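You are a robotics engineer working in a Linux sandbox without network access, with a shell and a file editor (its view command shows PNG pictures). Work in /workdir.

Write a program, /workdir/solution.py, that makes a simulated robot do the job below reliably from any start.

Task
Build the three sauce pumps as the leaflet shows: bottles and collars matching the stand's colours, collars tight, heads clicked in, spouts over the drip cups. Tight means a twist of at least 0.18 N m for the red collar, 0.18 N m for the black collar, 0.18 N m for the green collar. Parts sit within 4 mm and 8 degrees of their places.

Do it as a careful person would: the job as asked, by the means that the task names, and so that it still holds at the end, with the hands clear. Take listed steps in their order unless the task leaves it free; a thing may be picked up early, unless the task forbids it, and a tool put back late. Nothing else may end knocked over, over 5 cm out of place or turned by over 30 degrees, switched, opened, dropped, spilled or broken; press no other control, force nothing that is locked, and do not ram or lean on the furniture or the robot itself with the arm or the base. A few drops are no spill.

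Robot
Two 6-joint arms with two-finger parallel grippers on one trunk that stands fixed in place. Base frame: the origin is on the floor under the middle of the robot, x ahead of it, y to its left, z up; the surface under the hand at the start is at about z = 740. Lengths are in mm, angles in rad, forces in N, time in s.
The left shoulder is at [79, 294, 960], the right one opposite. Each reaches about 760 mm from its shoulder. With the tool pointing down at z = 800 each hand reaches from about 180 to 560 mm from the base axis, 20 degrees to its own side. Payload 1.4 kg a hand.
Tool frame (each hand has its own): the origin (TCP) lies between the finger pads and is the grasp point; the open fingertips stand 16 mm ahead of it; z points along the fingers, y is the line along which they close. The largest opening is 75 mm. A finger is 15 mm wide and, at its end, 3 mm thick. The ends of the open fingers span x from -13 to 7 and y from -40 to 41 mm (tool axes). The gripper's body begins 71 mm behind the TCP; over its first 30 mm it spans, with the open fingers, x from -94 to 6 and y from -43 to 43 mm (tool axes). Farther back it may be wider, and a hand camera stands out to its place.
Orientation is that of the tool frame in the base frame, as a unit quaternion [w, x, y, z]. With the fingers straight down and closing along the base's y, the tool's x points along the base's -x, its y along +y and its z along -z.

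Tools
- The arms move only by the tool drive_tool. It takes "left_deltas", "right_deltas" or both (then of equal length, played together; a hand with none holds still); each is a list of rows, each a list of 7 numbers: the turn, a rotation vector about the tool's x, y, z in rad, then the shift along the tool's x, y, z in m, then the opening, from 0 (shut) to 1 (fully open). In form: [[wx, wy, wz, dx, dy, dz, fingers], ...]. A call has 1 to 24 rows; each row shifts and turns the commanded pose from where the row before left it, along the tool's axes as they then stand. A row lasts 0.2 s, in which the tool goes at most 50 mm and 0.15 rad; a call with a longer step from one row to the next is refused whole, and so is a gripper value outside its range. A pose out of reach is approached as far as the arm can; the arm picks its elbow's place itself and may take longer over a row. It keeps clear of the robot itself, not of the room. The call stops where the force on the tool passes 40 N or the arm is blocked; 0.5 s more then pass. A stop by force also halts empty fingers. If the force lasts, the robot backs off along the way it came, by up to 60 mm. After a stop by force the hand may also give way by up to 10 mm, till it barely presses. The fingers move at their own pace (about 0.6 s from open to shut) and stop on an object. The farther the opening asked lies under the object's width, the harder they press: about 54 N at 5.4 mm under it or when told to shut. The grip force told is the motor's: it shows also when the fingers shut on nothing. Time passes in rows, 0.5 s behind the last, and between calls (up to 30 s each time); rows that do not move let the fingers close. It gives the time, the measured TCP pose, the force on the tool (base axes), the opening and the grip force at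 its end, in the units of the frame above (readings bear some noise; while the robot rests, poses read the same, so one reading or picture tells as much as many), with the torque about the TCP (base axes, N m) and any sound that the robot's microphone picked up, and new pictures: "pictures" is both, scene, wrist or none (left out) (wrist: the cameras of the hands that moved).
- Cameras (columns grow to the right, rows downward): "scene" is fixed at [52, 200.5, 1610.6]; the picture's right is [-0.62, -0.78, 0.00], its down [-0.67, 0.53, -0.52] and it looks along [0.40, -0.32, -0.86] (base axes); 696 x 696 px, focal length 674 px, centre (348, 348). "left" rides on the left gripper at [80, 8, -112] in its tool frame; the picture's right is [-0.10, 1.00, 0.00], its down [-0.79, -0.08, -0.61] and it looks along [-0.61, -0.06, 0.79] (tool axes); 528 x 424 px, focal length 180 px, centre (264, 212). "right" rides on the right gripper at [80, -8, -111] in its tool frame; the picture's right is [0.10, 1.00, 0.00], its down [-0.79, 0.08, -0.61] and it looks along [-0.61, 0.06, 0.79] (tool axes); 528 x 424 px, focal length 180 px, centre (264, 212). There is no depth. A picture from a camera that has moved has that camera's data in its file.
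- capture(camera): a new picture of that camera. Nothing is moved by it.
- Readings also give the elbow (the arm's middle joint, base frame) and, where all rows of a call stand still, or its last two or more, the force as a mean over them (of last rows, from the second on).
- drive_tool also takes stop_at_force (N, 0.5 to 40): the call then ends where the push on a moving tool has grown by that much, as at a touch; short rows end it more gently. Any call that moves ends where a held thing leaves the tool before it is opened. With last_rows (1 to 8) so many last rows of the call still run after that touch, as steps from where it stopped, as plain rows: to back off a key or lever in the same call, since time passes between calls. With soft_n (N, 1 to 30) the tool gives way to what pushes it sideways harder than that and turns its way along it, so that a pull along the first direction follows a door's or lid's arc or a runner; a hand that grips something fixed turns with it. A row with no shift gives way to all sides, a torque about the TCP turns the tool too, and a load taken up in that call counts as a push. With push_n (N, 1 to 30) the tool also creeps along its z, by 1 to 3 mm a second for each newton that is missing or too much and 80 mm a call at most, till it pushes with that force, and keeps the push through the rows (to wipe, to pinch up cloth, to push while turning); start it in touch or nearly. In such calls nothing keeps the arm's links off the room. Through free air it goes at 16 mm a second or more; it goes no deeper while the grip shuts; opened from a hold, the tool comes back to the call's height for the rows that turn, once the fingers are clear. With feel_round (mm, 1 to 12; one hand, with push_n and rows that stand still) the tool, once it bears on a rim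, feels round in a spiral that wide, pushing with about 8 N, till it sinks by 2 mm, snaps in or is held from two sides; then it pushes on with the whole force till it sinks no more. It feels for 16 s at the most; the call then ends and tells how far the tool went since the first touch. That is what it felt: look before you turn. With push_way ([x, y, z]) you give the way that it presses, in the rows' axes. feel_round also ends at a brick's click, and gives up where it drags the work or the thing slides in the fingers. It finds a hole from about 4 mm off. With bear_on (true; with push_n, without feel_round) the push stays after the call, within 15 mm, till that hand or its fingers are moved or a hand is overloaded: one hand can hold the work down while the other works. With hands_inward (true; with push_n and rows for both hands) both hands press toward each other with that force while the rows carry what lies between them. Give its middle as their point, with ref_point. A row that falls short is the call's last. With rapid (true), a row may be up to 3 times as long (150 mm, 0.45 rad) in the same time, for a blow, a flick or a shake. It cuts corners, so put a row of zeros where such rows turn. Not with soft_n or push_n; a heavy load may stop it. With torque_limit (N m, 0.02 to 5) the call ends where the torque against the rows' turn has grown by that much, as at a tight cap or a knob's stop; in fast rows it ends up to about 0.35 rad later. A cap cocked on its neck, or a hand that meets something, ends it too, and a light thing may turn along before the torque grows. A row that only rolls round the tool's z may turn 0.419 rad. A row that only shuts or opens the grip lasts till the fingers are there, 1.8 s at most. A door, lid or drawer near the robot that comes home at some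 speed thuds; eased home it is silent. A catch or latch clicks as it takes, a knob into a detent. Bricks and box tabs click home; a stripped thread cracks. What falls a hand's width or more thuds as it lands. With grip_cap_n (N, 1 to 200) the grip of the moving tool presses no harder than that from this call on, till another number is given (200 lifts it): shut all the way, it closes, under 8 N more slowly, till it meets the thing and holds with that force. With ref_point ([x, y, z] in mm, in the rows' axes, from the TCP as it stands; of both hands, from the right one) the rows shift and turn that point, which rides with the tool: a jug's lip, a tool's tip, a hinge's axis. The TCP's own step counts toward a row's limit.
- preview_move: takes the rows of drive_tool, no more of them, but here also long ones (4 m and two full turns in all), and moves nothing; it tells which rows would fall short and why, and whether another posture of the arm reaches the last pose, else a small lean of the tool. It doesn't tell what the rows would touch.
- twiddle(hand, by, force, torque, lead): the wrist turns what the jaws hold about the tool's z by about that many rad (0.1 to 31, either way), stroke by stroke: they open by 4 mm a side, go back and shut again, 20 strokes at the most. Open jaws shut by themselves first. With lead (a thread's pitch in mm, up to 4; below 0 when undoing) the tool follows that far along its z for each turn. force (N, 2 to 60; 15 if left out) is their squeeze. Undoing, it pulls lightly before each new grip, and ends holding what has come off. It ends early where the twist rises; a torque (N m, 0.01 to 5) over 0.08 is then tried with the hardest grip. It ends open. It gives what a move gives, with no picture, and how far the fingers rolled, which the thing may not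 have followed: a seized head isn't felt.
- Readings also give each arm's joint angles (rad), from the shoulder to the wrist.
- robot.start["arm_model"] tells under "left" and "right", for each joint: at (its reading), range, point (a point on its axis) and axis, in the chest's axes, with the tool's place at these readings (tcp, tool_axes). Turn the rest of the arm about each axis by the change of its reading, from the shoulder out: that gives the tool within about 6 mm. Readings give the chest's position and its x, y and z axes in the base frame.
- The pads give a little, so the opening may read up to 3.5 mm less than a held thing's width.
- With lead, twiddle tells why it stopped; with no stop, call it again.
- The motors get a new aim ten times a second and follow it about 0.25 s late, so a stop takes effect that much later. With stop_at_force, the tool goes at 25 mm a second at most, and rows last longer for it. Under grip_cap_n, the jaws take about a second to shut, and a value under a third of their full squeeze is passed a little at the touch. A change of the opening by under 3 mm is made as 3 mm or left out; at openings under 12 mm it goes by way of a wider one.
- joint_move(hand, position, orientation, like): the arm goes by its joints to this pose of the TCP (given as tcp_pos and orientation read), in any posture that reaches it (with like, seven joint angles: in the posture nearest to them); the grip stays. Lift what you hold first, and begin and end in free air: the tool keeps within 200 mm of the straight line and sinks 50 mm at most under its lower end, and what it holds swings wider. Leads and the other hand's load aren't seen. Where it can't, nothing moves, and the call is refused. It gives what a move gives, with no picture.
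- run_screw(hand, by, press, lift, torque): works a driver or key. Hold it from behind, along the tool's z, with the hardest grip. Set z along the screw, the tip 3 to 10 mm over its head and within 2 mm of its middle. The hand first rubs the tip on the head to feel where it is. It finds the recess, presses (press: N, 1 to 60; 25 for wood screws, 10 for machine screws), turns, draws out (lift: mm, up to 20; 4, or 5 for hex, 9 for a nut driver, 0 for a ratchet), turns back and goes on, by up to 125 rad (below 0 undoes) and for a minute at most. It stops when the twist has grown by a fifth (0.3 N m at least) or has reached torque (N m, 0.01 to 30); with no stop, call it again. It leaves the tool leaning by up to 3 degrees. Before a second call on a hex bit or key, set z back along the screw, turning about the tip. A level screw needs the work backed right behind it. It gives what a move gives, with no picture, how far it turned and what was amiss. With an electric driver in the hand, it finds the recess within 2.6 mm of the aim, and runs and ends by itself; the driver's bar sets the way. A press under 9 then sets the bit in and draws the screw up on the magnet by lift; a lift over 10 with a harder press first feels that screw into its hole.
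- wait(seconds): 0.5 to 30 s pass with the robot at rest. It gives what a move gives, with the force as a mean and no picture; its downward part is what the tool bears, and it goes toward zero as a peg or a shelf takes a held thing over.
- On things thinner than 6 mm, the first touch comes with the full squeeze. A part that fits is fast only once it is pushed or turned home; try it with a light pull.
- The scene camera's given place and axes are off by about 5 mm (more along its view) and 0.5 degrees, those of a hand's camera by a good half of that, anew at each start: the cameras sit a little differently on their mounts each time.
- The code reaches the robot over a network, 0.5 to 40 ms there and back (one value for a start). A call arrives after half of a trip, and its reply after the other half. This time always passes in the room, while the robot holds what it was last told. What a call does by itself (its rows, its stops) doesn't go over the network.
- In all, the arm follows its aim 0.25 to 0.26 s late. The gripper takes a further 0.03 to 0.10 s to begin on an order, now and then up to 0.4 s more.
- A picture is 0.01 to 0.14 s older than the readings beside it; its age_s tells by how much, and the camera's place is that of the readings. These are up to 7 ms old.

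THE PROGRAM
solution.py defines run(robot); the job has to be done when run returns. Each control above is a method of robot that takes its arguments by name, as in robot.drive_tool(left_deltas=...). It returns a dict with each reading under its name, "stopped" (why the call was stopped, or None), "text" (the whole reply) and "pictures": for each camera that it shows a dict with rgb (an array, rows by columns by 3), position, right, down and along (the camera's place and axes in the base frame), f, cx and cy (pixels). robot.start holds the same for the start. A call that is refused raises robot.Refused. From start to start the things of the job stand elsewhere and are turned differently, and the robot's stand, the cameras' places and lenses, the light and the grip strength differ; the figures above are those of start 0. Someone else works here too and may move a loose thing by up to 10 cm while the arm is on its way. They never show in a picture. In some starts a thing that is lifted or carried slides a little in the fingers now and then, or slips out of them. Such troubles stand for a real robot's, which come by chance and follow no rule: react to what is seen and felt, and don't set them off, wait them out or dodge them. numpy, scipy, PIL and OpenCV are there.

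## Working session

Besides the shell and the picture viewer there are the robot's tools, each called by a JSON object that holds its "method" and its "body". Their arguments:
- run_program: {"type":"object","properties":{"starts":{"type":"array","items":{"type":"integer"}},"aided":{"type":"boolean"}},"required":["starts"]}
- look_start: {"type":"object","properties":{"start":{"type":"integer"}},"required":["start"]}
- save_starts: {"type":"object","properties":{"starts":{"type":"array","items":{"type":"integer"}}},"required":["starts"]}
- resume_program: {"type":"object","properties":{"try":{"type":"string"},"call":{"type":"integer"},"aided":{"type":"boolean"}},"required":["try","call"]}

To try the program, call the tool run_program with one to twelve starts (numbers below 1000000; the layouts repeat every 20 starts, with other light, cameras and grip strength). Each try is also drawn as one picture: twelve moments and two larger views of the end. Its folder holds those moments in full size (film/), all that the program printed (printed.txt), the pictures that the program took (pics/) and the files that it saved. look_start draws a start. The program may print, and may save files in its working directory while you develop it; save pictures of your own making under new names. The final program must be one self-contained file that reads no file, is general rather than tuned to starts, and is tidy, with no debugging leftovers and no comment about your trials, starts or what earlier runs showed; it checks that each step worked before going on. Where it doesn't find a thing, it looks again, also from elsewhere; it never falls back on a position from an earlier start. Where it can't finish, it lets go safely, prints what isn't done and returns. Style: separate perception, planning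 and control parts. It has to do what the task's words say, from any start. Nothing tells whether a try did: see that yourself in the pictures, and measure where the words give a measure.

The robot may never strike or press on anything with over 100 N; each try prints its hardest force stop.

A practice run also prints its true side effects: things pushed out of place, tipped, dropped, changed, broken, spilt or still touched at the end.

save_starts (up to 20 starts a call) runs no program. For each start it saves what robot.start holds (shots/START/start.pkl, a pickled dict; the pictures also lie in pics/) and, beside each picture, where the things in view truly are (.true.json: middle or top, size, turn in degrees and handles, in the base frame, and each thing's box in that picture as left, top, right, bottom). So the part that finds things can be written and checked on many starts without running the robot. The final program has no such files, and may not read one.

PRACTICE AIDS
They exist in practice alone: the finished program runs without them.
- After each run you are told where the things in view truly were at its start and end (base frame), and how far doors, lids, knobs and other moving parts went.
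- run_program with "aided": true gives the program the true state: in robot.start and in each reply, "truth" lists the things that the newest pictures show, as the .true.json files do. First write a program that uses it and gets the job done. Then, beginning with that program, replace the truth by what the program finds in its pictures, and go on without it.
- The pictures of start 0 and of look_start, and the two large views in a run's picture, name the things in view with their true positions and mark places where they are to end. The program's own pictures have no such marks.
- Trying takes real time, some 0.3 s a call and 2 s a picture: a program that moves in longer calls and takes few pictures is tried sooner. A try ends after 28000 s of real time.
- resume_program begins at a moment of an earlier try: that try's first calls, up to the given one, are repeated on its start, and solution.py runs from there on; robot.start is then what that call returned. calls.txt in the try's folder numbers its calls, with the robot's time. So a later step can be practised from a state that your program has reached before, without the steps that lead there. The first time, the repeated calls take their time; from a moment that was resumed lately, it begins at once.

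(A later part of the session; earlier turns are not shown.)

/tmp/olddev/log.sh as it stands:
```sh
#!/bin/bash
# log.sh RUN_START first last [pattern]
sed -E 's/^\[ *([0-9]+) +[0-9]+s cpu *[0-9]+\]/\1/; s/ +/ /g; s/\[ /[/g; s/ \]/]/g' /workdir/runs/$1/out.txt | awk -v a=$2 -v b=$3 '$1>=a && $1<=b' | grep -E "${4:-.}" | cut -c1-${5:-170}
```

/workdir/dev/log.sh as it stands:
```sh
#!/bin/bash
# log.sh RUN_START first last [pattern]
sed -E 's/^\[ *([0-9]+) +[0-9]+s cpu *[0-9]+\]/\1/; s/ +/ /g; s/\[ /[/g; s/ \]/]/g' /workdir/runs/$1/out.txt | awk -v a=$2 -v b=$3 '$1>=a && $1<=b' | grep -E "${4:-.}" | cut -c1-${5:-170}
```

```bash
cd /workdir && ls runs/054_start258 | head -20; tail -5 runs/054_start258/printed.txt | cut -c1-600; for r in runs/04[89]_* runs/05[134]_*; do t=$(grep -h "towed" $r/out.txt 2>/dev/null | sed 's/.*towed//' | tr '\n' ' '); [ -n "$t" ] && echo "$(basename $r) $t"; done; cat src/i_plans.py
```

```text
calls.txt
cp
dbg
film
film.png
out.txt
pics
printed.txt
replies.txt
solution.py
/workdir/snap/28090318/l_skills.py:226: RuntimeWarning: invalid value encountered in arccos
  P('STROKE', arm.name, np.degrees([angle, stroke.angle, np.arccos(-stroke.grip[2, 2])]))  #dbg
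Not done: the head of the black pump.
048_start160  [-0.   -0.    4.78 32.55  7.84 -0.  ]  [-0.    0.    0.26 -0.84  2.33 -0.  ] 
048_start163  [ 0.    0.    7.88 53.06 12.74 -0.  ]  [ 0.    0.   10.9  70.79 23.44 -0.  ]  [ 0.    0.    0.86 -2.44  2.11 -0.  ] 
048_start166  [-0.    0.    4.57 29.69  7.38 -0.  ]  [ 0.    0.    0.42 -0.55  2.02 -0.  ] 
048_start167  [ 0.    0.    2.1  14.35  3.59 -0.  ]  [ 0.    0.    0.07 -0.9   1.43  0.  ] 
048_start168  [ 0.   -0.    5.66 38.56  9.71  0.  ]  [ 0.   -0.    0.31 -1.71  2.05  0.  ] 
048_start174  [ 0.   -0.    6.45 45.63 11.86  0.  ]  [ 0.   -0.    0.61 -1.05  2.21  0.  ] 
048_start175  [ 0.   -0.    3.37 22.08  4.28  0.  ]  [ 0.   -0.    0.2  -1.17  1.31  0.  ] 
048_start177  [ 0.   -0.    9.76 64.22 21.57  0.  ]  [ 0.   -0.    0.57 -3.37  2.71 -0.  ] 
049_start180  [ 0.    0.    4.64 31.83  7.35  0.  ]  [ 0.    0.    0.28 -0.32  2.12  0.  ] 
049_start183  [ 0.   -0.    5.72 39.34  7.16  0.  ]  [ 0.   -0.    9.29 62.05 18.21  0.  ]  [ 0.   -0.   10.77 70.83 23.27  0.  ]  [ 0.   -0.    0.87 -2.18  2.99  0.  ] 
051_start200  [-0.   -0.    5.44 36.28  8.79  0.  ]  [-0.   -0.    0.4  -0.98  2.33  0.  ]  [-0.   -0.    0.47 -0.88  0.34  0.  ] 
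051_start203  [ 0.   -0.    6.98 47.32 10.97  0.  ]  [ 0.   -0.    0.33 -2.55  2.56  0.  ]  [ 0.   -0.    0.6  -0.78  0.57  0.  ] 
051_start206  [-0.   -0.    4.39 29.8   7.57  0.  ]  [-0.   -0.    0.17 -1.86  2.11  0.  ]  [-0.   -0.    0.33 -0.93  0.62  0.  ] 
051_start207  [ 0.    0.    1.94 13.29  2.94 -0.  ]  [ 0.    0.    0.12  0.02  1.82 -0.  ] 
051_start214  [-0.   -0.    5.09 36.33  8.93  0.  ]  [-0.    0.    0.49 -1.15  1.82  0.  ] 
051_start215  [ 0.   -0.    3.45 23.83  4.87 -0.  ]  [ 0.   -0.    0.21 -0.32  1.83 -0.  ] 
051_start217  [ 0.   -0.    7.21 49.13 13.79  0.  ]  [ 0.    0.    0.41 -1.83  2.94  0.  ]  [ 0.    0.    0.56 -0.95 -0.72  0.  ] 
053_start240  [-0.    0.    4.53 31.12  7.49  0.  ]  [-0.   -0.   -0.15 -3.7   1.35  0.  ]  [-0.   -0.    0.29 -0.61  0.58  0.  ] 
053_start241  [ 0.   -0.   13.9  87.63 37.68  0.  ]  [ 0.   -0.    0.71 -4.02  2.25  0.  ]  [ 0.   -0.    1.26 -0.55  0.39  0.  ] 
053_start243  [-0.    0.    6.16 43.35 10.98  0.  ]  [-0.   -0.   14.19 90.16 40.11  0.  ]  [-0.   -0.    0.47 -3.98  1.24  0.  ]  [-0.   -0.    0.94 -0.83  0.01  0.  ] 
053_start244  [-0.    0.    3.4  23.59  5.87 -0.  ]  [-0.    0.    0.23 -0.4   2.26  0.  ] 
053_start245  [-0.    0.    6.42 46.34 11.84 -0.  ]  [-0.    0.   -0.24 -3.37  1.41 -0.  ]  [-0.    0.    0.16 -0.29  0.41 -0.  ] 
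053_start246  [-0.   -0.    6.21 41.9  10.62  0.  ]  [-0.   -0.    0.45 -0.95  2.11  0.  ]  [-0.   -0.    0.55 -0.76 -0.06  0.  ] 
053_start247  [-0.    0.    2.1  14.28  3.1  -0.  ]  [-0.    0.    0.12 -0.07  1.29  0.  ] 
053_start248  [ 0.    0.    2.22 15.05  2.27  0.  ]  [-0.   -0.    5.56 37.79  8.95  0.  ]  [ 0.   -0.    0.3  -1.27  2.06  0.  ]  [ 0.   -0.    0.44 -0.41 -0.33  0.  ] 
053_start251  [ 0.    0.    9.92 63.55 19.82 -0.  ]  [ 0.   -0.    1.06 -3.93 -6.45 -0.  ]  [ 0.   -0.    1.32 -0.8   0.5  -0.  ] 
054_start254  [-0.   -0.    5.71 38.91 10.17 -0.  ]  [ 0.   -0.    0.23 -2.57  1.95 -0.  ]  [ 0.    0.    0.53 -0.65  0.93 -0.  ] 
054_start255  [ 0.   -0.    3.49 23.11  5.85  0.  ]  [ 0.   -0.    0.23 -0.57  1.97  0.  ] 
054_start257  [-0.    0.    7.3  48.71 13.94  0.  ]  [-0.    0.    0.37 -3.54  1.93  0.  ]  [-0.    0.    0.71 -1.24  0.53  0.  ] 
054_start258  [ 0.   -0.   10.49 68.54 24.06  0.  ]  [ 0.   -0.    0.72 -3.63  2.45  0.  ]  [ 0.   -0.    1.11 -1.17  0.33  0.  ] 
054_start260  [ 0.   -0.   13.87 87.08 37.57  0.  ]  [ 0.   -0.    0.93 -3.56  2.39  0.  ]  [ 0.   -0.    1.59  0.68 -0.92  0.  ] 
054_start263  [-0.    0.    6.21 42.89 10.45  0.  ]  [-0.    0.   11.23 73.58 26.75 -0.  ]  [-0.    0.    0.83 -2.64  2.65 -0.  ]  [-0.    0.    1.23 -0.06 -0.35 -0.  ] 
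from h_grasps import *

# ======================================================================================================================
# Planning: where parts go in the pumps, and the strokes that turn them there
# ======================================================================================================================


def spout_headings(world, head, colour):
    """Headings from which the spout can be swung over its cup without meeting another pump."""
    others = [part for part in world.parts if part.station not in (None, colour)]
    headings = [SPOUT_HEADING]
    for way in (1, -1):
        for angle in SPOUT_HEADING + way * np.arange(1, 14) * 10 * DEG:
            pose = upright(world.spot("head", colour, FITTINGS["head"].seat), angle)
            if clearances(apply(pose, head.skin), others, 10).min() < 8:
                break
            headings.append(angle)
    return np.array(headings)


def berths_in_pump(world, part, colour):
    name = part.kind.name
    fitting = FITTINGS[name]
    headings = spout_headings(world, part, colour) if part.kind is HEAD else [SPOUT_HEADING]
    return [Berth(upright(world.spot(name, colour, fitting.seat + drop), angle),
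                  lift=max(fitting.mouth + 12 - fitting.seat - drop, 25), guided=True,
                  cost=2.4 * (drop - fitting.drops[0]) / (fitting.drops[-1] + 1) + 0.4 * abs(angle - SPOUT_HEADING))
            for drop in fitting.drops for angle in headings]


def plumb(pose, point):
    """The pose stood upright about a point in its own frame."""
    return turned(pose, rot_between(pose[:3, 2], EZ), apply(pose, point))


def tool_over(arm, tip, target):
    """The tool's pose at which the held part stands plumb with its tip at the target."""
    pose = plumb(arm.held.pose, tip)
    if arm.held.kind.turns == 4:
        pose = turned(pose, rot(-wrap(heading(pose[:3, 0]), np.pi / 2) * EZ), apply(pose, tip))
    return shift(target - apply(pose, tip)) @ pose @ inverse(arm.in_hand)


def plan_sighting(world, arm, sample_view, stack, mouth):
    """A pose beside the mouth from which the hand's camera sees the most of it past the held part; None without any."""
    tools = np.array([tool_over(arm, np.zeros(3), point) for point in circle_points(mouth + 12 * EZ, EZ, 28, 8)[0]])
    q, room = arm.model.solve(tools)
    free = (room > 0.02) & (Space.of(world, arm).clearance(q, 8) > 5)

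    def shown(tool):
        view = copy.copy(sample_view)
        view.pose = tool @ arm.mount
        return len(Edges(view, stack[:1], stack + [Body(arm.held.shape, tool @ arm.in_hand)]))

    return max(tools[free], key=shown, default=None)


class Hunch:
    """Where a mouth may truly lie from where it seems to be. It is least sure along the line of sight."""

    STEP = 0.2

    def __init__(self, sight, play):
        self.sight, self.play = unit(sight), play
        self.along, aside = np.mgrid[-30:31, -30:31] * self.STEP
        self.offsets = np.stack([aside, self.along, 0 * aside], -1) @ axes_from(EZ, sight).T
        self.odds = (1 + ((self.along / 1.3) ** 2 + (aside / 0.5) ** 2) / 3) ** -2.5
        self.drifts = []

    def aim(self):
        """The offset to start from, given that the tip drifts aside as it is lowered."""
        chance = ndimage.gaussian_filter(self.odds, np.hypot(0.4, self.play / 2) / self.STEP, mode="constant")
        return self.offsets.reshape(-1, 3)[chance.argmax()] - sum(self.drifts) / (len(self.drifts) + 0.8)

    def rule_out(self, start, offset):
        """Takes in that the tip, lowered from one offset from the mouth, has met the rim at another."""
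        self.drifts.append((offset - start) * (1, 1, 0))
        self.odds *= 0.1 + 0.9 * ramp(norm((self.offsets - offset)[..., :2]), self.play - 0.3, self.play + 0.5)

    def feel_depth(self, offset):
        """Takes in the height at which the tip seems to be while it lies on the rim."""
        along = offset[2] * norm(self.sight[:2]) / min(self.sight[2], -0.1)
        P('  depth says', along)  #dbg
        self.odds *= (1 + ((self.along - along) * self.sight[2] / 0.55) ** 2 / 3) ** -1.5


@dataclass
class Stroke:
    """A grip about a seated part's axis, given for an axis through the origin, and the angle that it can swing by."""
    arm: ArmState
    grip: np.ndarray
    hand_way: np.ndarray
    opening: float
    angle: float


def plan_towing(world, way):
    """A hold on a free peg or socket, by which the board can be slid along a way; None without any."""
    bodies, options = world.bodies(), []
    pins = [(np.array([x, y, z]), width) for x, z, width in ((SOCKET_X, 17, 18.4), (PEG_X, 10, 8.6)) for y in HOLDER_YS]
    for arm, (pin, width) in itertools.product(world.arms, pins):
        if clearances(pin[None], world.loose(), 20)[0] > 15:
            azimuths, tilts = np.mgrid[-180:180:15, 0:21:10].reshape(2, -1) * DEG
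            tools = tool_pose(pin, azimuths, tilts) @ shift((-PAD_X, 0, -10))
            costs = sum(posture_cost(arm, shift(offset) @ tools)[0] for offset in (0 * EZ, 50 * EZ, way))
            costs += sum(crowding(hand_clearances(shift(rise * EZ) @ tools, width + 12, bodies, ridges_of(bodies)))
                         for rise in (0, 20, 50))
            askew = np.abs(np.cross(tools[:, :3, 1], unit(way))[:, 2])
            costs += tilts + 2 * askew + 8 / width + abs(pin[1] - HOLDERS_MIDDLE[1]) / 200
            tool = tools[costs.argmin()]
            hold = Hold(arm, None, tool, None, width, pin, tool[:3, 1], hand_way=50 * EZ, opening=width + 12)
            options.append((costs.min(), hold))
    cost, hold = min(options, key=lambda option: option[0], default=(NO_WAY, None))
    return hold if cost < NO_WAY else None


def plan_stroke(world, part, centre, width, wanted):
    """The grip at the centre that turns a part best by the wanted angle about the vertical; None without any."""
    step, opening, options = 5 * DEG, width + 2 * FINGER_ROOM, []
    bodies = world.bodies([part])
    ridges = ridges_of(bodies)
    for arm, tilt, depth in itertools.product(world.arms, np.arange(0, 71, 10) * DEG, (6, 10)):
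        azimuths = heading(centre - arm.root) + np.copysign(step, wanted) * np.arange(-26, 27)
        grips = tool_pose(np.zeros(3), azimuths, tilt) @ shift((-PAD_X, 0, -depth))
        tools = shift(centre) @ grips
        cost, q = posture_cost(arm, tools)
        usable = np.flatnonzero(cost < NO_WAY)
        if not len(usable):
            continue
        room = hand_clearances(tools[usable], opening, bodies, ridges)
        cost[usable] += crowding(room - 1) + crowding(link_clearances(arm, q[usable], bodies, 15) - 6)
        for first in np.flatnonzero(cost < NO_WAY):
            worst = np.maximum.accumulate(cost[first:first + 1 + int(min(abs(wanted), 2.6) / step + 0.99)])
            angles = np.minimum(step * np.arange(len(worst)), abs(wanted))
            total = worst + 0.5 * np.maximum((abs(wanted) + 0.01) / (angles + 0.01), 1 + 2 * (angles < abs(wanted)))
            total += 0.5 * tilt + 6 * max(tilt - 45 * DEG, 0) + 0.03 * depth
            options.append((total.min(), arm, grips[first], angles[total.argmin()]))
    for cost, arm, grip, angle in sorted(options, key=lambda option: option[0]):
        if cost >= NO_WAY:
            break
        for way in 50 * unit([EZ - grip[:3, 2], EZ, -grip[:3, 2]]):
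            tools = shift(centre + np.linspace(0, 1, 7)[:, None] * way) @ grip
            shut = part.distance(hand_points(tools[:1], width + 2)[0], 3).min()
            room = hand_clearances(tools, opening, bodies + [part], ridges_of(bodies + [part])).min()
            if shut > 0 and room > 1.6 and posture_cost(arm, tools)[0].max() < NO_WAY:
                return Stroke(arm, grip, way, opening, np.copysign(angle, wanted))
    return None
```

```bash
cd /workdir && cat src/e_world.py src/k_looking.py src/j_control.py
```

```text
from d_vision import *
from dbg import P, D6, snap, tell_truth, describe, checkpoint, sample_held  #dbg

# ======================================================================================================================
# Perception: what is known of the room, and where the hands' cameras are in it
# ======================================================================================================================


class World:
    """unseen holds room that is shunned till it has been looked at, and doubted the places where a part was not.

    first_place is the pose at which the board lay at the start.
    """

    def __init__(self, base_pose):
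        self.base_pose = base_pose
        self.arms = [ArmState(name, base_pose) for name in ("left", "right")]
        self.parts, self.obstacles, self.unseen, self.doubted = [], [], [], []
        self.scene_pose, self.first_place = None, np.eye(4)
        self.rejected = []  #dbg

    def bodies(self, without=()):
        """All that rests in the room."""
        held = [arm.held for arm in self.arms]
        return FIXTURE + self.obstacles + [p for p in self.parts if p not in held and p not in without]

    def all_but(self, *parts):
        """Everything else that may hide these parts, held things too."""
        return FIXTURE + self.obstacles + [p for p in self.parts if p not in parts]

    def other(self, arm):
        return self.arms[1 - self.arms.index(arm)]

    def missing(self):
        return list((Counter(KIT) - Counter(part.kind for part in self.parts)).elements())

    def loose(self):
        return [body for body in self.bodies() if isinstance(body, Part) and body.station is None]

    def seated(self, name, colour):
        return next((part for part in self.parts if part.kind.name == name and part.station == colour), None)

    def stack(self, name, colour):
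        """The parts of a pump that guide the named one, the foremost first."""
        return [self.seated(guide, colour) for guide in FITTINGS[name].guides]

    def spot(self, name, colour, level):
        """The point at a level on the axis along which the named part goes in."""
        for guide in self.stack(name, colour)[:1]:
            return apply(guide.pose, on_axis(level - guide.pose[2, 3]))
        return np.array([RING_X if name == CUP.name else POCKET_X, STATION_Y[colour], level])

    def board_shift(self, point=RACK_MIDDLE):
        """How far a point of the board has come from its first place."""
        return norm(apply(self.first_place, point) - point)

    def forget(self, part):
        self.parts.remove(part)
        self.doubted.append(part.middle)


def fit_mount(arm, pictures, openings):
    """Finds where the hand's camera sits from the outlines of the fingers."""
    views = [View(picture, arm.mount) for picture in pictures]

    def measure(pose, about):
        pairs = []
        for view, opening in zip(views, openings):
            view.pose, bodies = pose, GRIPPER.bodies(np.eye(4), opening)[:3]
            edges = Edges(view, bodies[:2], bodies)
            pairs.append((edges, -edges.jacobian(about)))
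        return pairs

    return fit_pose(arm.mount, np.zeros(3), spread(0.1 * DEG, 1.5), measure, (5, 3, 2, 1, 0.7))


def hand_view(world, arm, picture, unsure=()):
    """A hand camera's picture with its true pose, found from what rests in it; the arm's calibration learns from it."""
    tool_in_camera = inverse(arm.mount)
    guess, pivot = arm.tool @ arm.mount, tool_in_camera[:3, 3]
    view = View(picture, guess, GRIPPER.bodies(tool_in_camera, arm.opening)[:3], world.other(arm).bodies())
    scene, doubt = world.bodies(), arm.model.doubt(arm.q)
    if arm.held:
        scene = scene + [Body(arm.held.shape, arm.tool @ arm.in_hand)]
    blur = view.focal * (np.sqrt(doubt.diagonal()[:3].max()) + np.sqrt(doubt.diagonal()[3:].max()) / 300)
    marks = FIXTURE if len(Edges(view, FIXTURE, scene)) > 350 else world.bodies(unsure)
    fit = fit_camera(view, marks, scene, doubt, (2.5, 1.2, 0.7), pivot) if blur < 3.5 else Fit(guess, None)
    if fit.support < 0.45:
        first, view.pose = fit, guess
        search_camera(view, 4 * doubt, pivot)
        fit = max(first, fit_camera(view, marks, scene, doubt, COARSE, pivot), key=lambda f: f.support)
    view.located = fit.support > 0.33 and fit.count > 25
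    view.pose = fit.pose if view.located else guess
    view.fit = fit  #dbg
    if view.located:
        arm.saw_tool_at(view.pose @ tool_in_camera, fit.information / 4 + np.linalg.inv(spread(0.1, 100)))
        arm.clarity += 0.15 * (fit.support - arm.clarity)
    return view


def scene_view(world, picture):
    view = View(picture, world.base_pose @ picture_pose(picture) if world.scene_pose is None else world.scene_pose)
    view.others = [body for arm in world.arms for body in arm.bodies()]
    return view


def locate_scene_camera(world, view):
    world.scene_pose = fit_camera(view, FIXTURE, world.bodies(), spread(0.03, 15), (8, 4, 2, 1, 0.7)).pose


def follow_board(world, view):
    """The board is loose. If the fixed camera shows it pushed, all that does not ride on it gets its new place."""
    others = world.obstacles + world.parts

    def fit(turn, way, widths):
        covariance = np.diag(np.square([1e-5, 1e-5, turn, way, way, 1e-3]))
        return fit_body([view], FIXTURE[0], others, covariance, widths, along=FIXTURE[1:])

    still, pushed = fit(1e-5, 1e-3, (1,)), fit(0.05, 20, (14, 7, 3, 1.5, 1))
    if pushed.support < max(0.3, still.support + 0.08):
        return
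    back = inverse(pushed.pose)
    P('BOARD MOVED', pose_step(np.eye(4), pushed.pose) * D6, still.support, pushed.support)  #dbg
    view.pose = world.scene_pose = back @ world.scene_pose
    world.first_place = back @ world.first_place
    for body in world.obstacles + world.unseen + [part for part in world.loose() if ground(part.middle) < 0]:
        body.pose = back @ body.pose
    for arm in world.arms:
        arm.model.move_frame(back)
        arm.seen_miss = np.zeros(6)
from j_control import *

# ======================================================================================================================
# Control: looking
# ======================================================================================================================

WORK_LOW, WORK_HIGH = np.array([-232.0, -470, -9]), np.array([262.0, 450, 135])
STRAY = np.array([70.0, 80, 0])
ROOM_LOW, ROOM_HIGH = np.array([-260.0, -560, -6]), np.array([330.0, 660, 230])


def grid_over(low, high, step=40.0):
    x, y = np.meshgrid(np.arange(low[0], high[0] + 1, step), np.arange(low[1], high[1] + 1, step))
    return np.stack([x, y, 0 * x + 10], -1).reshape(-1, 3)


class Lookout:
    """Takes pictures, moving the hands for them where need be, and brings the world's record in line with them."""

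    def __init__(self, control, random):
        self.control, self.world, self.random = control, control.world, random
        self.last_view = {}

    def look(self, arm, *unsure):
        """A hand camera's view, located by what rests in it, the unsure parts aside.

        If it is far from what the readings say, the arm may not be at rest yet, or the board have been pushed.
        """
        for last_try in (False, True):
            expected = arm.tool
            view = self.last_view[arm] = hand_view(self.world, arm, self.control.picture(arm.name), unsure)
            P('  look' if view.located else 'NOT LOCATED', arm.name[0], view.fit.count, view.fit.support, pose_step(expected, arm.tool) * D6)  #dbg
            if last_try or view.located and gap_between(expected, arm.tool)[0] < 5.5:
                return view
            self.control.rest(arm, 3)
            self.look_from_above()

    def glance(self, arm):
        """A hand camera's view, placed by the readings alone."""
        return View(self.control.picture(arm.name), arm.tool @ arm.mount,
                    GRIPPER.bodies(inverse(arm.mount), arm.opening)[:3])

    def look_from_above(self):
        view = scene_view(self.world, self.control.picture("scene"))
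        follow_board(self.world, view)
        return view

    def find_mount(self, arm):
        pictures, openings = [], []
        for width in (MAX_OPENING, 25):
            self.control.set_fingers(arm, width)
            self.control.rest(arm)
            pictures.append(self.control.picture(arm.name))
            openings.append(arm.opening)
        arm.mount = fit_mount(arm, pictures, openings).pose

    def look_around(self, points, count, heights=(160, 240), arms=None, earlier=()):
        """Views of these points from new sides, by whichever hand gets the better ones."""
        views, bodies = [], self.world.bodies()

        def seen_from(view):
            quality = sight_quality(view, points, view.pose, view.covered(view.robot, 8))
            return view.eye, quality * in_sight(bodies, view.eye, points)

        seen = [seen_from(view) for view in earlier]
        for _ in range(count):
            options = []
            for arm in arms or self.world.arms:
                looks = plan_look(self.world, arm, self.last_view[arm], points, seen, heights, self.random)
                options += [(gain * (0.6 if is_parked(arm) else 1), arm, q) for q, gain in looks]
            for _, arm, q in sorted(options, key=lambda option: -option[0])[:8]:
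                try:
                    self.control.go(arm, q)
                except Setback:
                    continue
                view = self.look(arm)
                seen.append(seen_from(view))
                if view.located:
                    views.append(view)
                break
        return views

    def survey(self):
        """Calibrates the arms and finds the leaflet, the heaps and the parts."""
        world, (left, right) = self.world, self.world.arms
        first = scene_view(world, self.control.robot.start["pictures"]["scene"])
        locate_scene_camera(world, first)
        behind = Shape(UNKNOWN).box((BOARD_HALF[0] + 30, -600, TABLE_Z), (400, 600, 300)).finish()
        beside = Shape(UNKNOWN).box((-300, BOARD_HALF[1] + 70, TABLE_Z), (400, 700, 190)).finish()
        world.unseen = [Body(behind, np.eye(4)), Body(beside, np.eye(4))]
        views = []
        for arm in world.arms:
            self.find_mount(arm)
            views.append(self.look(arm))
        views, points = [view for view in views if view.located], grid_over(WORK_LOW + 40, WORK_HIGH - 30)
        views += self.look_around(points[points[:, 1] > 80], 6, (190, 260), [left], views)
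        views += self.look_around(points[points[:, 1] < 200], 2, (190, 260), [right], views)
        views += self.look_around(points[points[:, 1] < 200], 7, (150, 230), [right], views)
        self.control.park(right)
        views.append(scene_view(world, self.control.picture("scene")))
        locate_scene_camera(world, views[-1])
        first.pose = world.scene_pose
        leaflet = find_leaflet(views + [first])
        world.obstacles, world.unseen = ([leaflet], []) if leaflet else ([], world.unseen[:1])
        find_missing(world, views, WORK_LOW, WORK_HIGH, ["bottle"])
        world.obstacles += find_heaps(world, views + [first], ROOM_LOW, ROOM_HIGH)
        P('SURVEY leaflet', leaflet and leaflet.pose[:3, 3])  #dbg
        self.take_stock(views, points, WORK_LOW, WORK_HIGH, True)
        if world.missing():
            self.search()

    def take_stock(self, views, points, low, high, whole):
        """Finds the missing parts between two corners, which enclose the whole room or some of it.

        A part that shows only faintly, or one that is nowhere, calls for more views of it and of these points.
        """
        world = self.world
        find_missing(world, views, low, high)
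        faint = [part for part in world.parts if part.faint]
        P('FAINT', *[part.kind for part in faint], 'missing', *world.missing())  #dbg
        for part in faint:
            views += self.look_around(part.middle + 20 * STAR, 2, (110, 200), earlier=views)
        if faint or whole and world.missing():
            views += self.look_around(points, 5 if whole else 1, (110, 200), earlier=views)
            world.parts = [part for part in world.parts if part not in faint]
            find_missing(world, views, low, high)
            P('STOCK missing', *world.missing())  #dbg
        for part in world.parts:
            part.faint = False

    def search(self, place=None):
        """Takes stock anew of the parts about a place, or of all."""
        low, high = WORK_LOW - STRAY, WORK_HIGH + STRAY + self.world.board_shift() * EX
        points = grid_over(low + 80, high - 60)
        if place is not None:
            low, high = np.maximum(place - (160, 160, 400), low), np.minimum(place + (160, 160, 400), high)
            points = grid_over(low + 40, high - 30, 30)
        self.look_from_above()
        views = self.look_around(points, 14 if place is None else 5, (130, 230))
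        for arm in self.world.arms:
            self.control.park(arm)
        views.append(self.look_from_above())
        check_loose_parts(self.world, views, low, high + 50 * EZ)
        check_pumps(self.world, views)
        check_springs(self.world, views)
        self.take_stock(views, points, low, high + 50 * EZ, place is None)
        recognise_seated(self.world)
        P('SEARCHED', place, 'missing', *self.world.missing())  #dbg
from i_plans import *

# ======================================================================================================================
# Control
# ======================================================================================================================

LIGHT_PUSH, SINK_PER_ROW = 3.0, 1.9


class Setback(Exception):
    """A step did not come off; the job looks again, about the place if one is given, and tries anew."""

    def __init__(self, reason, place=None):
        super().__init__(reason)
        self.place = place


def reading_pose(reply, name):
    w, x, y, z = reply[f"{name}_orientation"]
    return frame(Rotation.from_quat([x, y, z, w]).as_matrix(), reply[f"{name}_tcp_pos"])


class Controller:
    """Drives the arms to poses on the board and keeps the world's record of them up to date."""

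    def __init__(self, robot, world):
        self.robot, self.world = robot, world
        self.fingers = {arm: min(1.0, robot.start[f"{arm.name}_opening"] / MAX_OPENING) for arm in world.arms}
        self.reply = self._note(robot.start)
        for arm in world.arms:
            arm.mount = inverse(reading_pose(robot.start, arm.name)) @ picture_pose(robot.start["pictures"][arm.name])

    def _note(self, reply):
        for arm in self.world.arms:
            arm.q = arm.chain.sharpen(np.delete(reply[f"{arm.name}_joint angles"], 2), reply[f"{arm.name}_tcp_pos"])
            arm.opening = reply[f"{arm.name}_opening"]
            if arm.held:
                arm.held.pose = arm.tool @ arm.in_hand
        return reply

    def picture(self, camera):
        return self.robot.capture(camera=camera)["pictures"][camera]

    def force(self, arm):
        return np.array(self.reply.get(f"{arm.name}_mean force") or self.reply[f"{arm.name}_wrist_force"])

    def twist(self, arm):
        return self.reply[f"{arm.name}_wrist_torque"][2]

    def _listen(self, arm):
        """A head that the hand works on snaps as it goes home, and pops as it comes out again."""
        sounds = re.findall(r"snap|click|pop", self.reply["text"].partition("heard")[2])
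        heads = [part for part in self.world.parts if part.kind is HEAD and part.station]
        if sounds and heads:
            min(heads, key=lambda head: norm(head.pose[:3, 3] - arm.tool[:3, 3])).fast = sounds[-1] != "pop"

    @staticmethod
    def check_reach(arm, steps):
        """Refuses rows that would stretch the arm out, since it cannot be steered there."""
        motions = frame(rot(steps[:, :3]), steps[:, 3:])
        poses = itertools.accumulate(motions, np.matmul, initial=arm.chain.forward(arm.q))
        bend = arm.chain.inverse(np.array(list(poses)))[0][:, 2] - ELBOW_SET
        if bend.min() < min(bend[0] - 0.02, LEAST_BEND - 0.06):
            raise Setback("out of reach")

    def drive(self, arm, steps, **options):
        """Plays rows of turn and shift, in rad and mm."""
        self.check_reach(arm, np.asarray(steps))
        rows = [[*map(float, step[:3]), *map(float, step[3:] / 1000), self.fingers[arm]] for step in np.asarray(steps)]
        for first in range(0, len(rows), 24):
            try:
                reply = self.robot.drive_tool(**{f"{arm.name}_deltas": rows[first:first + 24]}, **options)
            except self.robot.Refused as refusal:
                raise Setback(str(refusal)) from refusal
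            self.reply = self._note(reply)
            self._listen(arm)
            self._check_hold(arm)
            if reply["stopped"]:
                raise Setback(reply["stopped"], arm.tool[:3, 3])
            if "would meet" in reply["text"]:
                raise Setback("the robot is in its own way")

    def _check_hold(self, arm):
        part = arm.held
        if part and arm.opening < 2.5:
            self.world.parts.remove(part)
            arm.held = None
            raise Setback(f"the {part.kind} has left the hand", part.middle)
        if part and arm.opening < arm.held_width - 4:
            arm.held_width = arm.opening
            raise Setback(f"the {part.kind} has shifted in the hand")

    def rest(self, arm, rows=2, **options):
        self.drive(arm, np.zeros((rows, 6)), **options)

    def set_fingers(self, arm, width, **options):
        self.fingers[arm] = float(np.clip(width / MAX_OPENING, 0, 1))
        self.rest(arm, 1, **options)

    def shut(self, arm, force):
        self.set_fingers(arm, 0, grip_cap_n=force)
        self.rest(arm)

    def release(self, arm, width):
        arm.held = None
        self.set_fingers(arm, width)
        self.rest(arm)

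    @staticmethod
    def steps_along(arm, postures, pace, gentle=True):
        """Rows that lead through closely spaced postures at a pace in mm a row, starting and ending gently."""
        poses = arm.chain.forward(postures)
        small = pose_step(poses[:-1], poses[1:])
        length = np.r_[0, np.cumsum(np.maximum(norm(small[:, 3:]), min(pace, 40) / 0.12 * norm(small[:, :3])))] + 1e-9
        marks = [0.0]
        while marks[-1] < length[-1]:
            room = min(marks[-1], length[-1] - marks[-1])
            marks.append(marks[-1] + (min(pace, 8 + 0.7 * room) if gentle else pace))
        marks = np.array(marks) * length[-1] / marks[-1]
        poses = arm.chain.forward(np.stack([np.interp(marks, length, column) for column in postures.T], -1))
        local = inverse(poses[:-1]) @ poses[1:]
        return np.c_[rotvec(local[:, :3, :3]), local[:, :3, 3]]

    def follow(self, arm, path, pace):
        """Goes through free air along straight ways between postures."""
        fine = np.vstack([np.linspace(a, b, 40) for a, b in zip([arm.q, *path[1:]], path[1:])])
        self.drive(arm, self.steps_along(arm, fine, pace))
        if joint_way(arm.q, path[-1]) > 14:
            self.drive(arm, self.steps_along(arm, np.linspace(arm.q, path[-1], 10), pace))

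    def go(self, arm, posture):
        """Takes the arm to a posture by a free way, with the other arm out of it."""
        if posture is not HOME:
            self.park(self.world.other(arm))
        legs = plan_path(Space.of(self.world, arm), posture)
        if not legs:
            raise Setback("no free way")
        for path, pace in legs:
            self.follow(arm, path, pace)

    def park(self, arm):
        if not is_parked(arm):
            self.go(arm, HOME)

    def glide(self, arm, goal, pace=15.0, **options):
        """Moves the tool straight to a pose."""
        if arm.model.solve(goal)[1] < -0.03:
            raise Setback("out of reach")
        start, end = arm.chain.forward(np.array([arm.q, arm.readings_for(goal)]))
        postures = arm.chain.inverse(blend(start, end, np.linspace(0, 1, 12)))[0]
        self.drive(arm, self.steps_along(arm, postures, pace, pace > 8), **options)

    def settle(self, arm, goal, tolerance=1.0, tries=3):
        """Glides to a pose in free air, and on till the readings agree with it."""
        for _ in range(tries):
            way, turn = gap_between(arm.tool, goal)
            if way < tolerance and turn < tolerance * 0.6 * DEG:
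                return
            self.glide(arm, goal)

    @staticmethod
    def downward(arm, force):
        """The options of a call that pushes straight down."""
        return {"push_n": force, "push_way": [float(v) for v in -arm.tool[2, :3]]}

    def press(self, arm, force, rows):
        self.rest(arm, rows, **self.downward(arm, force))

    def sink(self, arm, distance):
        """Lowers the tool with a light push till it has gone that far or is held up; gives how far it went."""
        start, gone = arm.tool[2, 3], 0.0
        while gone < distance - 1.5:
            rows = int(np.clip((distance - gone) / SINK_PER_ROW + 0.5, 2, 12))
            self.press(arm, LIGHT_PUSH, rows)
            before, gone = gone, start - arm.tool[2, 3]
            P('  sink', rows, gone - before, self.force(arm))  #dbg
            if gone - before < 0.4 * SINK_PER_ROW * rows:
                break
        return gone

    def swing(self, arm, centre, angle, rise=0.0):
        """Turns the tool about the vertical through a point, and lets it rise or sink meanwhile."""
        shares = np.linspace(0, 1, int(abs(angle) / 0.1) + 3)[1:]
        poses = [shift(t * rise * EZ) @ turned(arm.tool, rot(t * angle * EZ), centre) for t in shares]
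        self.drive(arm, self.steps_along(arm, np.array([arm.q, *map(arm.readings_for, poses)]), 40, False))
```

```bash
cd /workdir && dev/log.sh 054_start253 1195 1420 "TASK|PLAN|SETBACK|ENTERED|DOWN|in hand|slip|SEARCHED|STROKE|found" 260 | head -80
```

```text
1196 ENTERED 1.89 of 22.9 from [0.43 0.04 4.2] | true-est [-86.46 -275.56 -159.78] tilt 90 (est 4) yaw 157.0 age 2
1197 slip? 49 0.78 49 0.82 1.2
1207 ENTERED 8.39 of 22.9 from [-2.13 -2.61 1.56] | true-est [-79.89 -274.74 -153.67] tilt 90 (est 1) yaw 157.0 age 1
1208 DOWN 25.41 of 22.9
1214 TASK head red fasten
1214 STROKE right [71.31 71.31 40.]
1231 TASK head black place
1231 PLAN take head [43.73 -376.44 5.04] 11.98 r(39,-407,14 w10 tilt29) r(-127,249,23 w10 tilt31) r(-107,236,26 w28 tilt26) r(50,-10,160 w28 tilt75)
1241 in hand head [-0.08 -0.09 0.38 0.11 -0.18 0.09]
1243 slip? 35 0.77 34 0.81 1.61
1243 PLAN leave head [43.85 -376.88 45.73] 9.45 r(-128,249,23 w9 tilt31) r(-107,236,26 w28 tilt26) r(50,-10,160 w28 tilt75)
1243 SETBACK out of reach None
1243 TASK head black place
1243 PLAN leave head [43.85 -376.88 45.73] 9.46 r(-101,253,23 w9 tilt31) r(-76,243,26 w28 tilt21) r(46,-8,163 w28 tilt90)
1243 SETBACK out of reach None
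1243 TASK head green place
1243 PLAN leave head [43.85 -376.88 45.73] 0.58 r(-46,210,23 w9 tilt31)
1246 slip? 35 0.56 30 0.64 2.18
1256 PLAN take head [-57.89 238.15 10.54] 9.93 l(-39,218,22 w10 tilt9) l(-53,203,21 w10 tilt9) r(-65,181,25 w28 tilt26) r(52,-92,168 w28 tilt75)
1268 in hand head [0.47 -0.84 -0.11 0. 0.05 0.]
1270 slip? 51 0.85 51 0.87 0.51
1270 PLAN leave head [-58.67 238.19 53.32] 8.57 l(-53,203,22 w9 tilt9) r(-65,181,25 w28 tilt26) r(52,-92,168 w28 tilt75)
1273 slip? 51 0.85 51 0.86 0.53
1282 PLAN take head [-27.98 190.72 10.38] 3.95 r(-64,182,26 w28 tilt26) r(52,-92,168 w28 tilt75)
1293 in hand head [-0.25 -0.07 0.44 -0.06 -0.11 -0.03]
1295 slip? 40 0.81 39 0.79 1.83
1295 PLAN leave head [-27.76 190.4 52.] 1.77 r(52,-92,169 w27 tilt75)
1298 slip? 25 0.64 25 0.66 1.18
1305 ENTERED 19.82 of 22.9 from [0.05 0.3 4.82] | true-est [-0.7 0.04 24.75] tilt 1 (est 0) yaw -140.0 age 1
1306 DOWN 24.79 of 22.9
1312 TASK head green fasten
1312 STROKE right [51.88 51.88 20.]
1330 TASK head black place
1330 PLAN take head [-34.91 -168.91 9.7] 15.04 r(-5,-173,22 w28 tilt30) r(-84,252,23 w28 tilt31) r(-81,247,25 w28 tilt36) r(52,-10,163 w28 tilt60)
1341 in hand head [0.54 0.12 -0.57 -0.86 -0.01 -0.56]
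1343 slip? 39 0.35 38 0.55 2.52
1343 PLAN leave head [-36.2 -165.06 46.] 1000.0
1343 SETBACK no way for the head None
1344 TASK head black place
1344 PLAN leave head [-36.24 -166.48 51.59] 1000.0
1344 SETBACK no way for the head None
1344 TASK head black place
1344 PLAN leave head [-36.24 -166.48 51.59] 1000.0
1344 SETBACK no way for the head None
1344 PLAN leave head [-36.24 -166.48 51.59] 1000.0
1344 SETBACK no way for the head None
1344 PLAN leave head [-36.24 -166.48 51.59] 1000.0
1344 SETBACK no way for the head None
1351 SETBACK the head was put down short of its place [-34.32 -165.27 11.79]
1368 SEARCHED [-34.32 -165.27 11.79] missing
1368 TASK head black place
1368 PLAN take head [-34.55 -165.46 10.13] 13.61 r(-4,-169,23 w28 tilt31) r(-126,282,23 w28 tilt31) r(-125,276,25 w28 tilt36) r(52,-10,163 w28 tilt60)
1379 in hand head [0.29 0.12 0.69 0.09 -0.29 0.08]
1381 slip? 40 0.44 39 0.61 3.56
1381 PLAN leave head [-35.28 -161.28 45.95] 9.58 r(-127,282,26 w27 tilt31) r(-125,276,25 w28 tilt36) r(52,-10,163 w28 tilt60)
1384 slip? 40 0.49 37 0.63 3.42
1393 SETBACK the head is not where it was [-103.94 300.44 9.78]
1406 found head [-89.2 290.08 21.37] up -1.0 [25.9 8.71] 324 | true-est [0.2 0.92 -0.37] tilt 175 (est 175) yaw -29.0 age 0
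1406 SEARCHED [-103.94 300.44 9.78] missing
1406 TASK head black place
1406 PLAN take head [-89.2 290.08 21.37] 11.86 l(-112,266,35 w10 tilt58) l(-72,210,23 w10 tilt36) l(-56,229,25 w28 tilt36) l(47,10,163 w28 tilt60)
1417 in hand head [0.65 -0.4 0.53 0.74 -0.36 0.49]
1419 slip? 69 0.62 69 0.64 0.34
1419 PLAN leave head [-87.06 289.9 65.72] 9.25 l(-72,210,23 w10 tilt37) l(-56,229,25 w28 tilt36) l(47,10,163 w28 tilt60)
```

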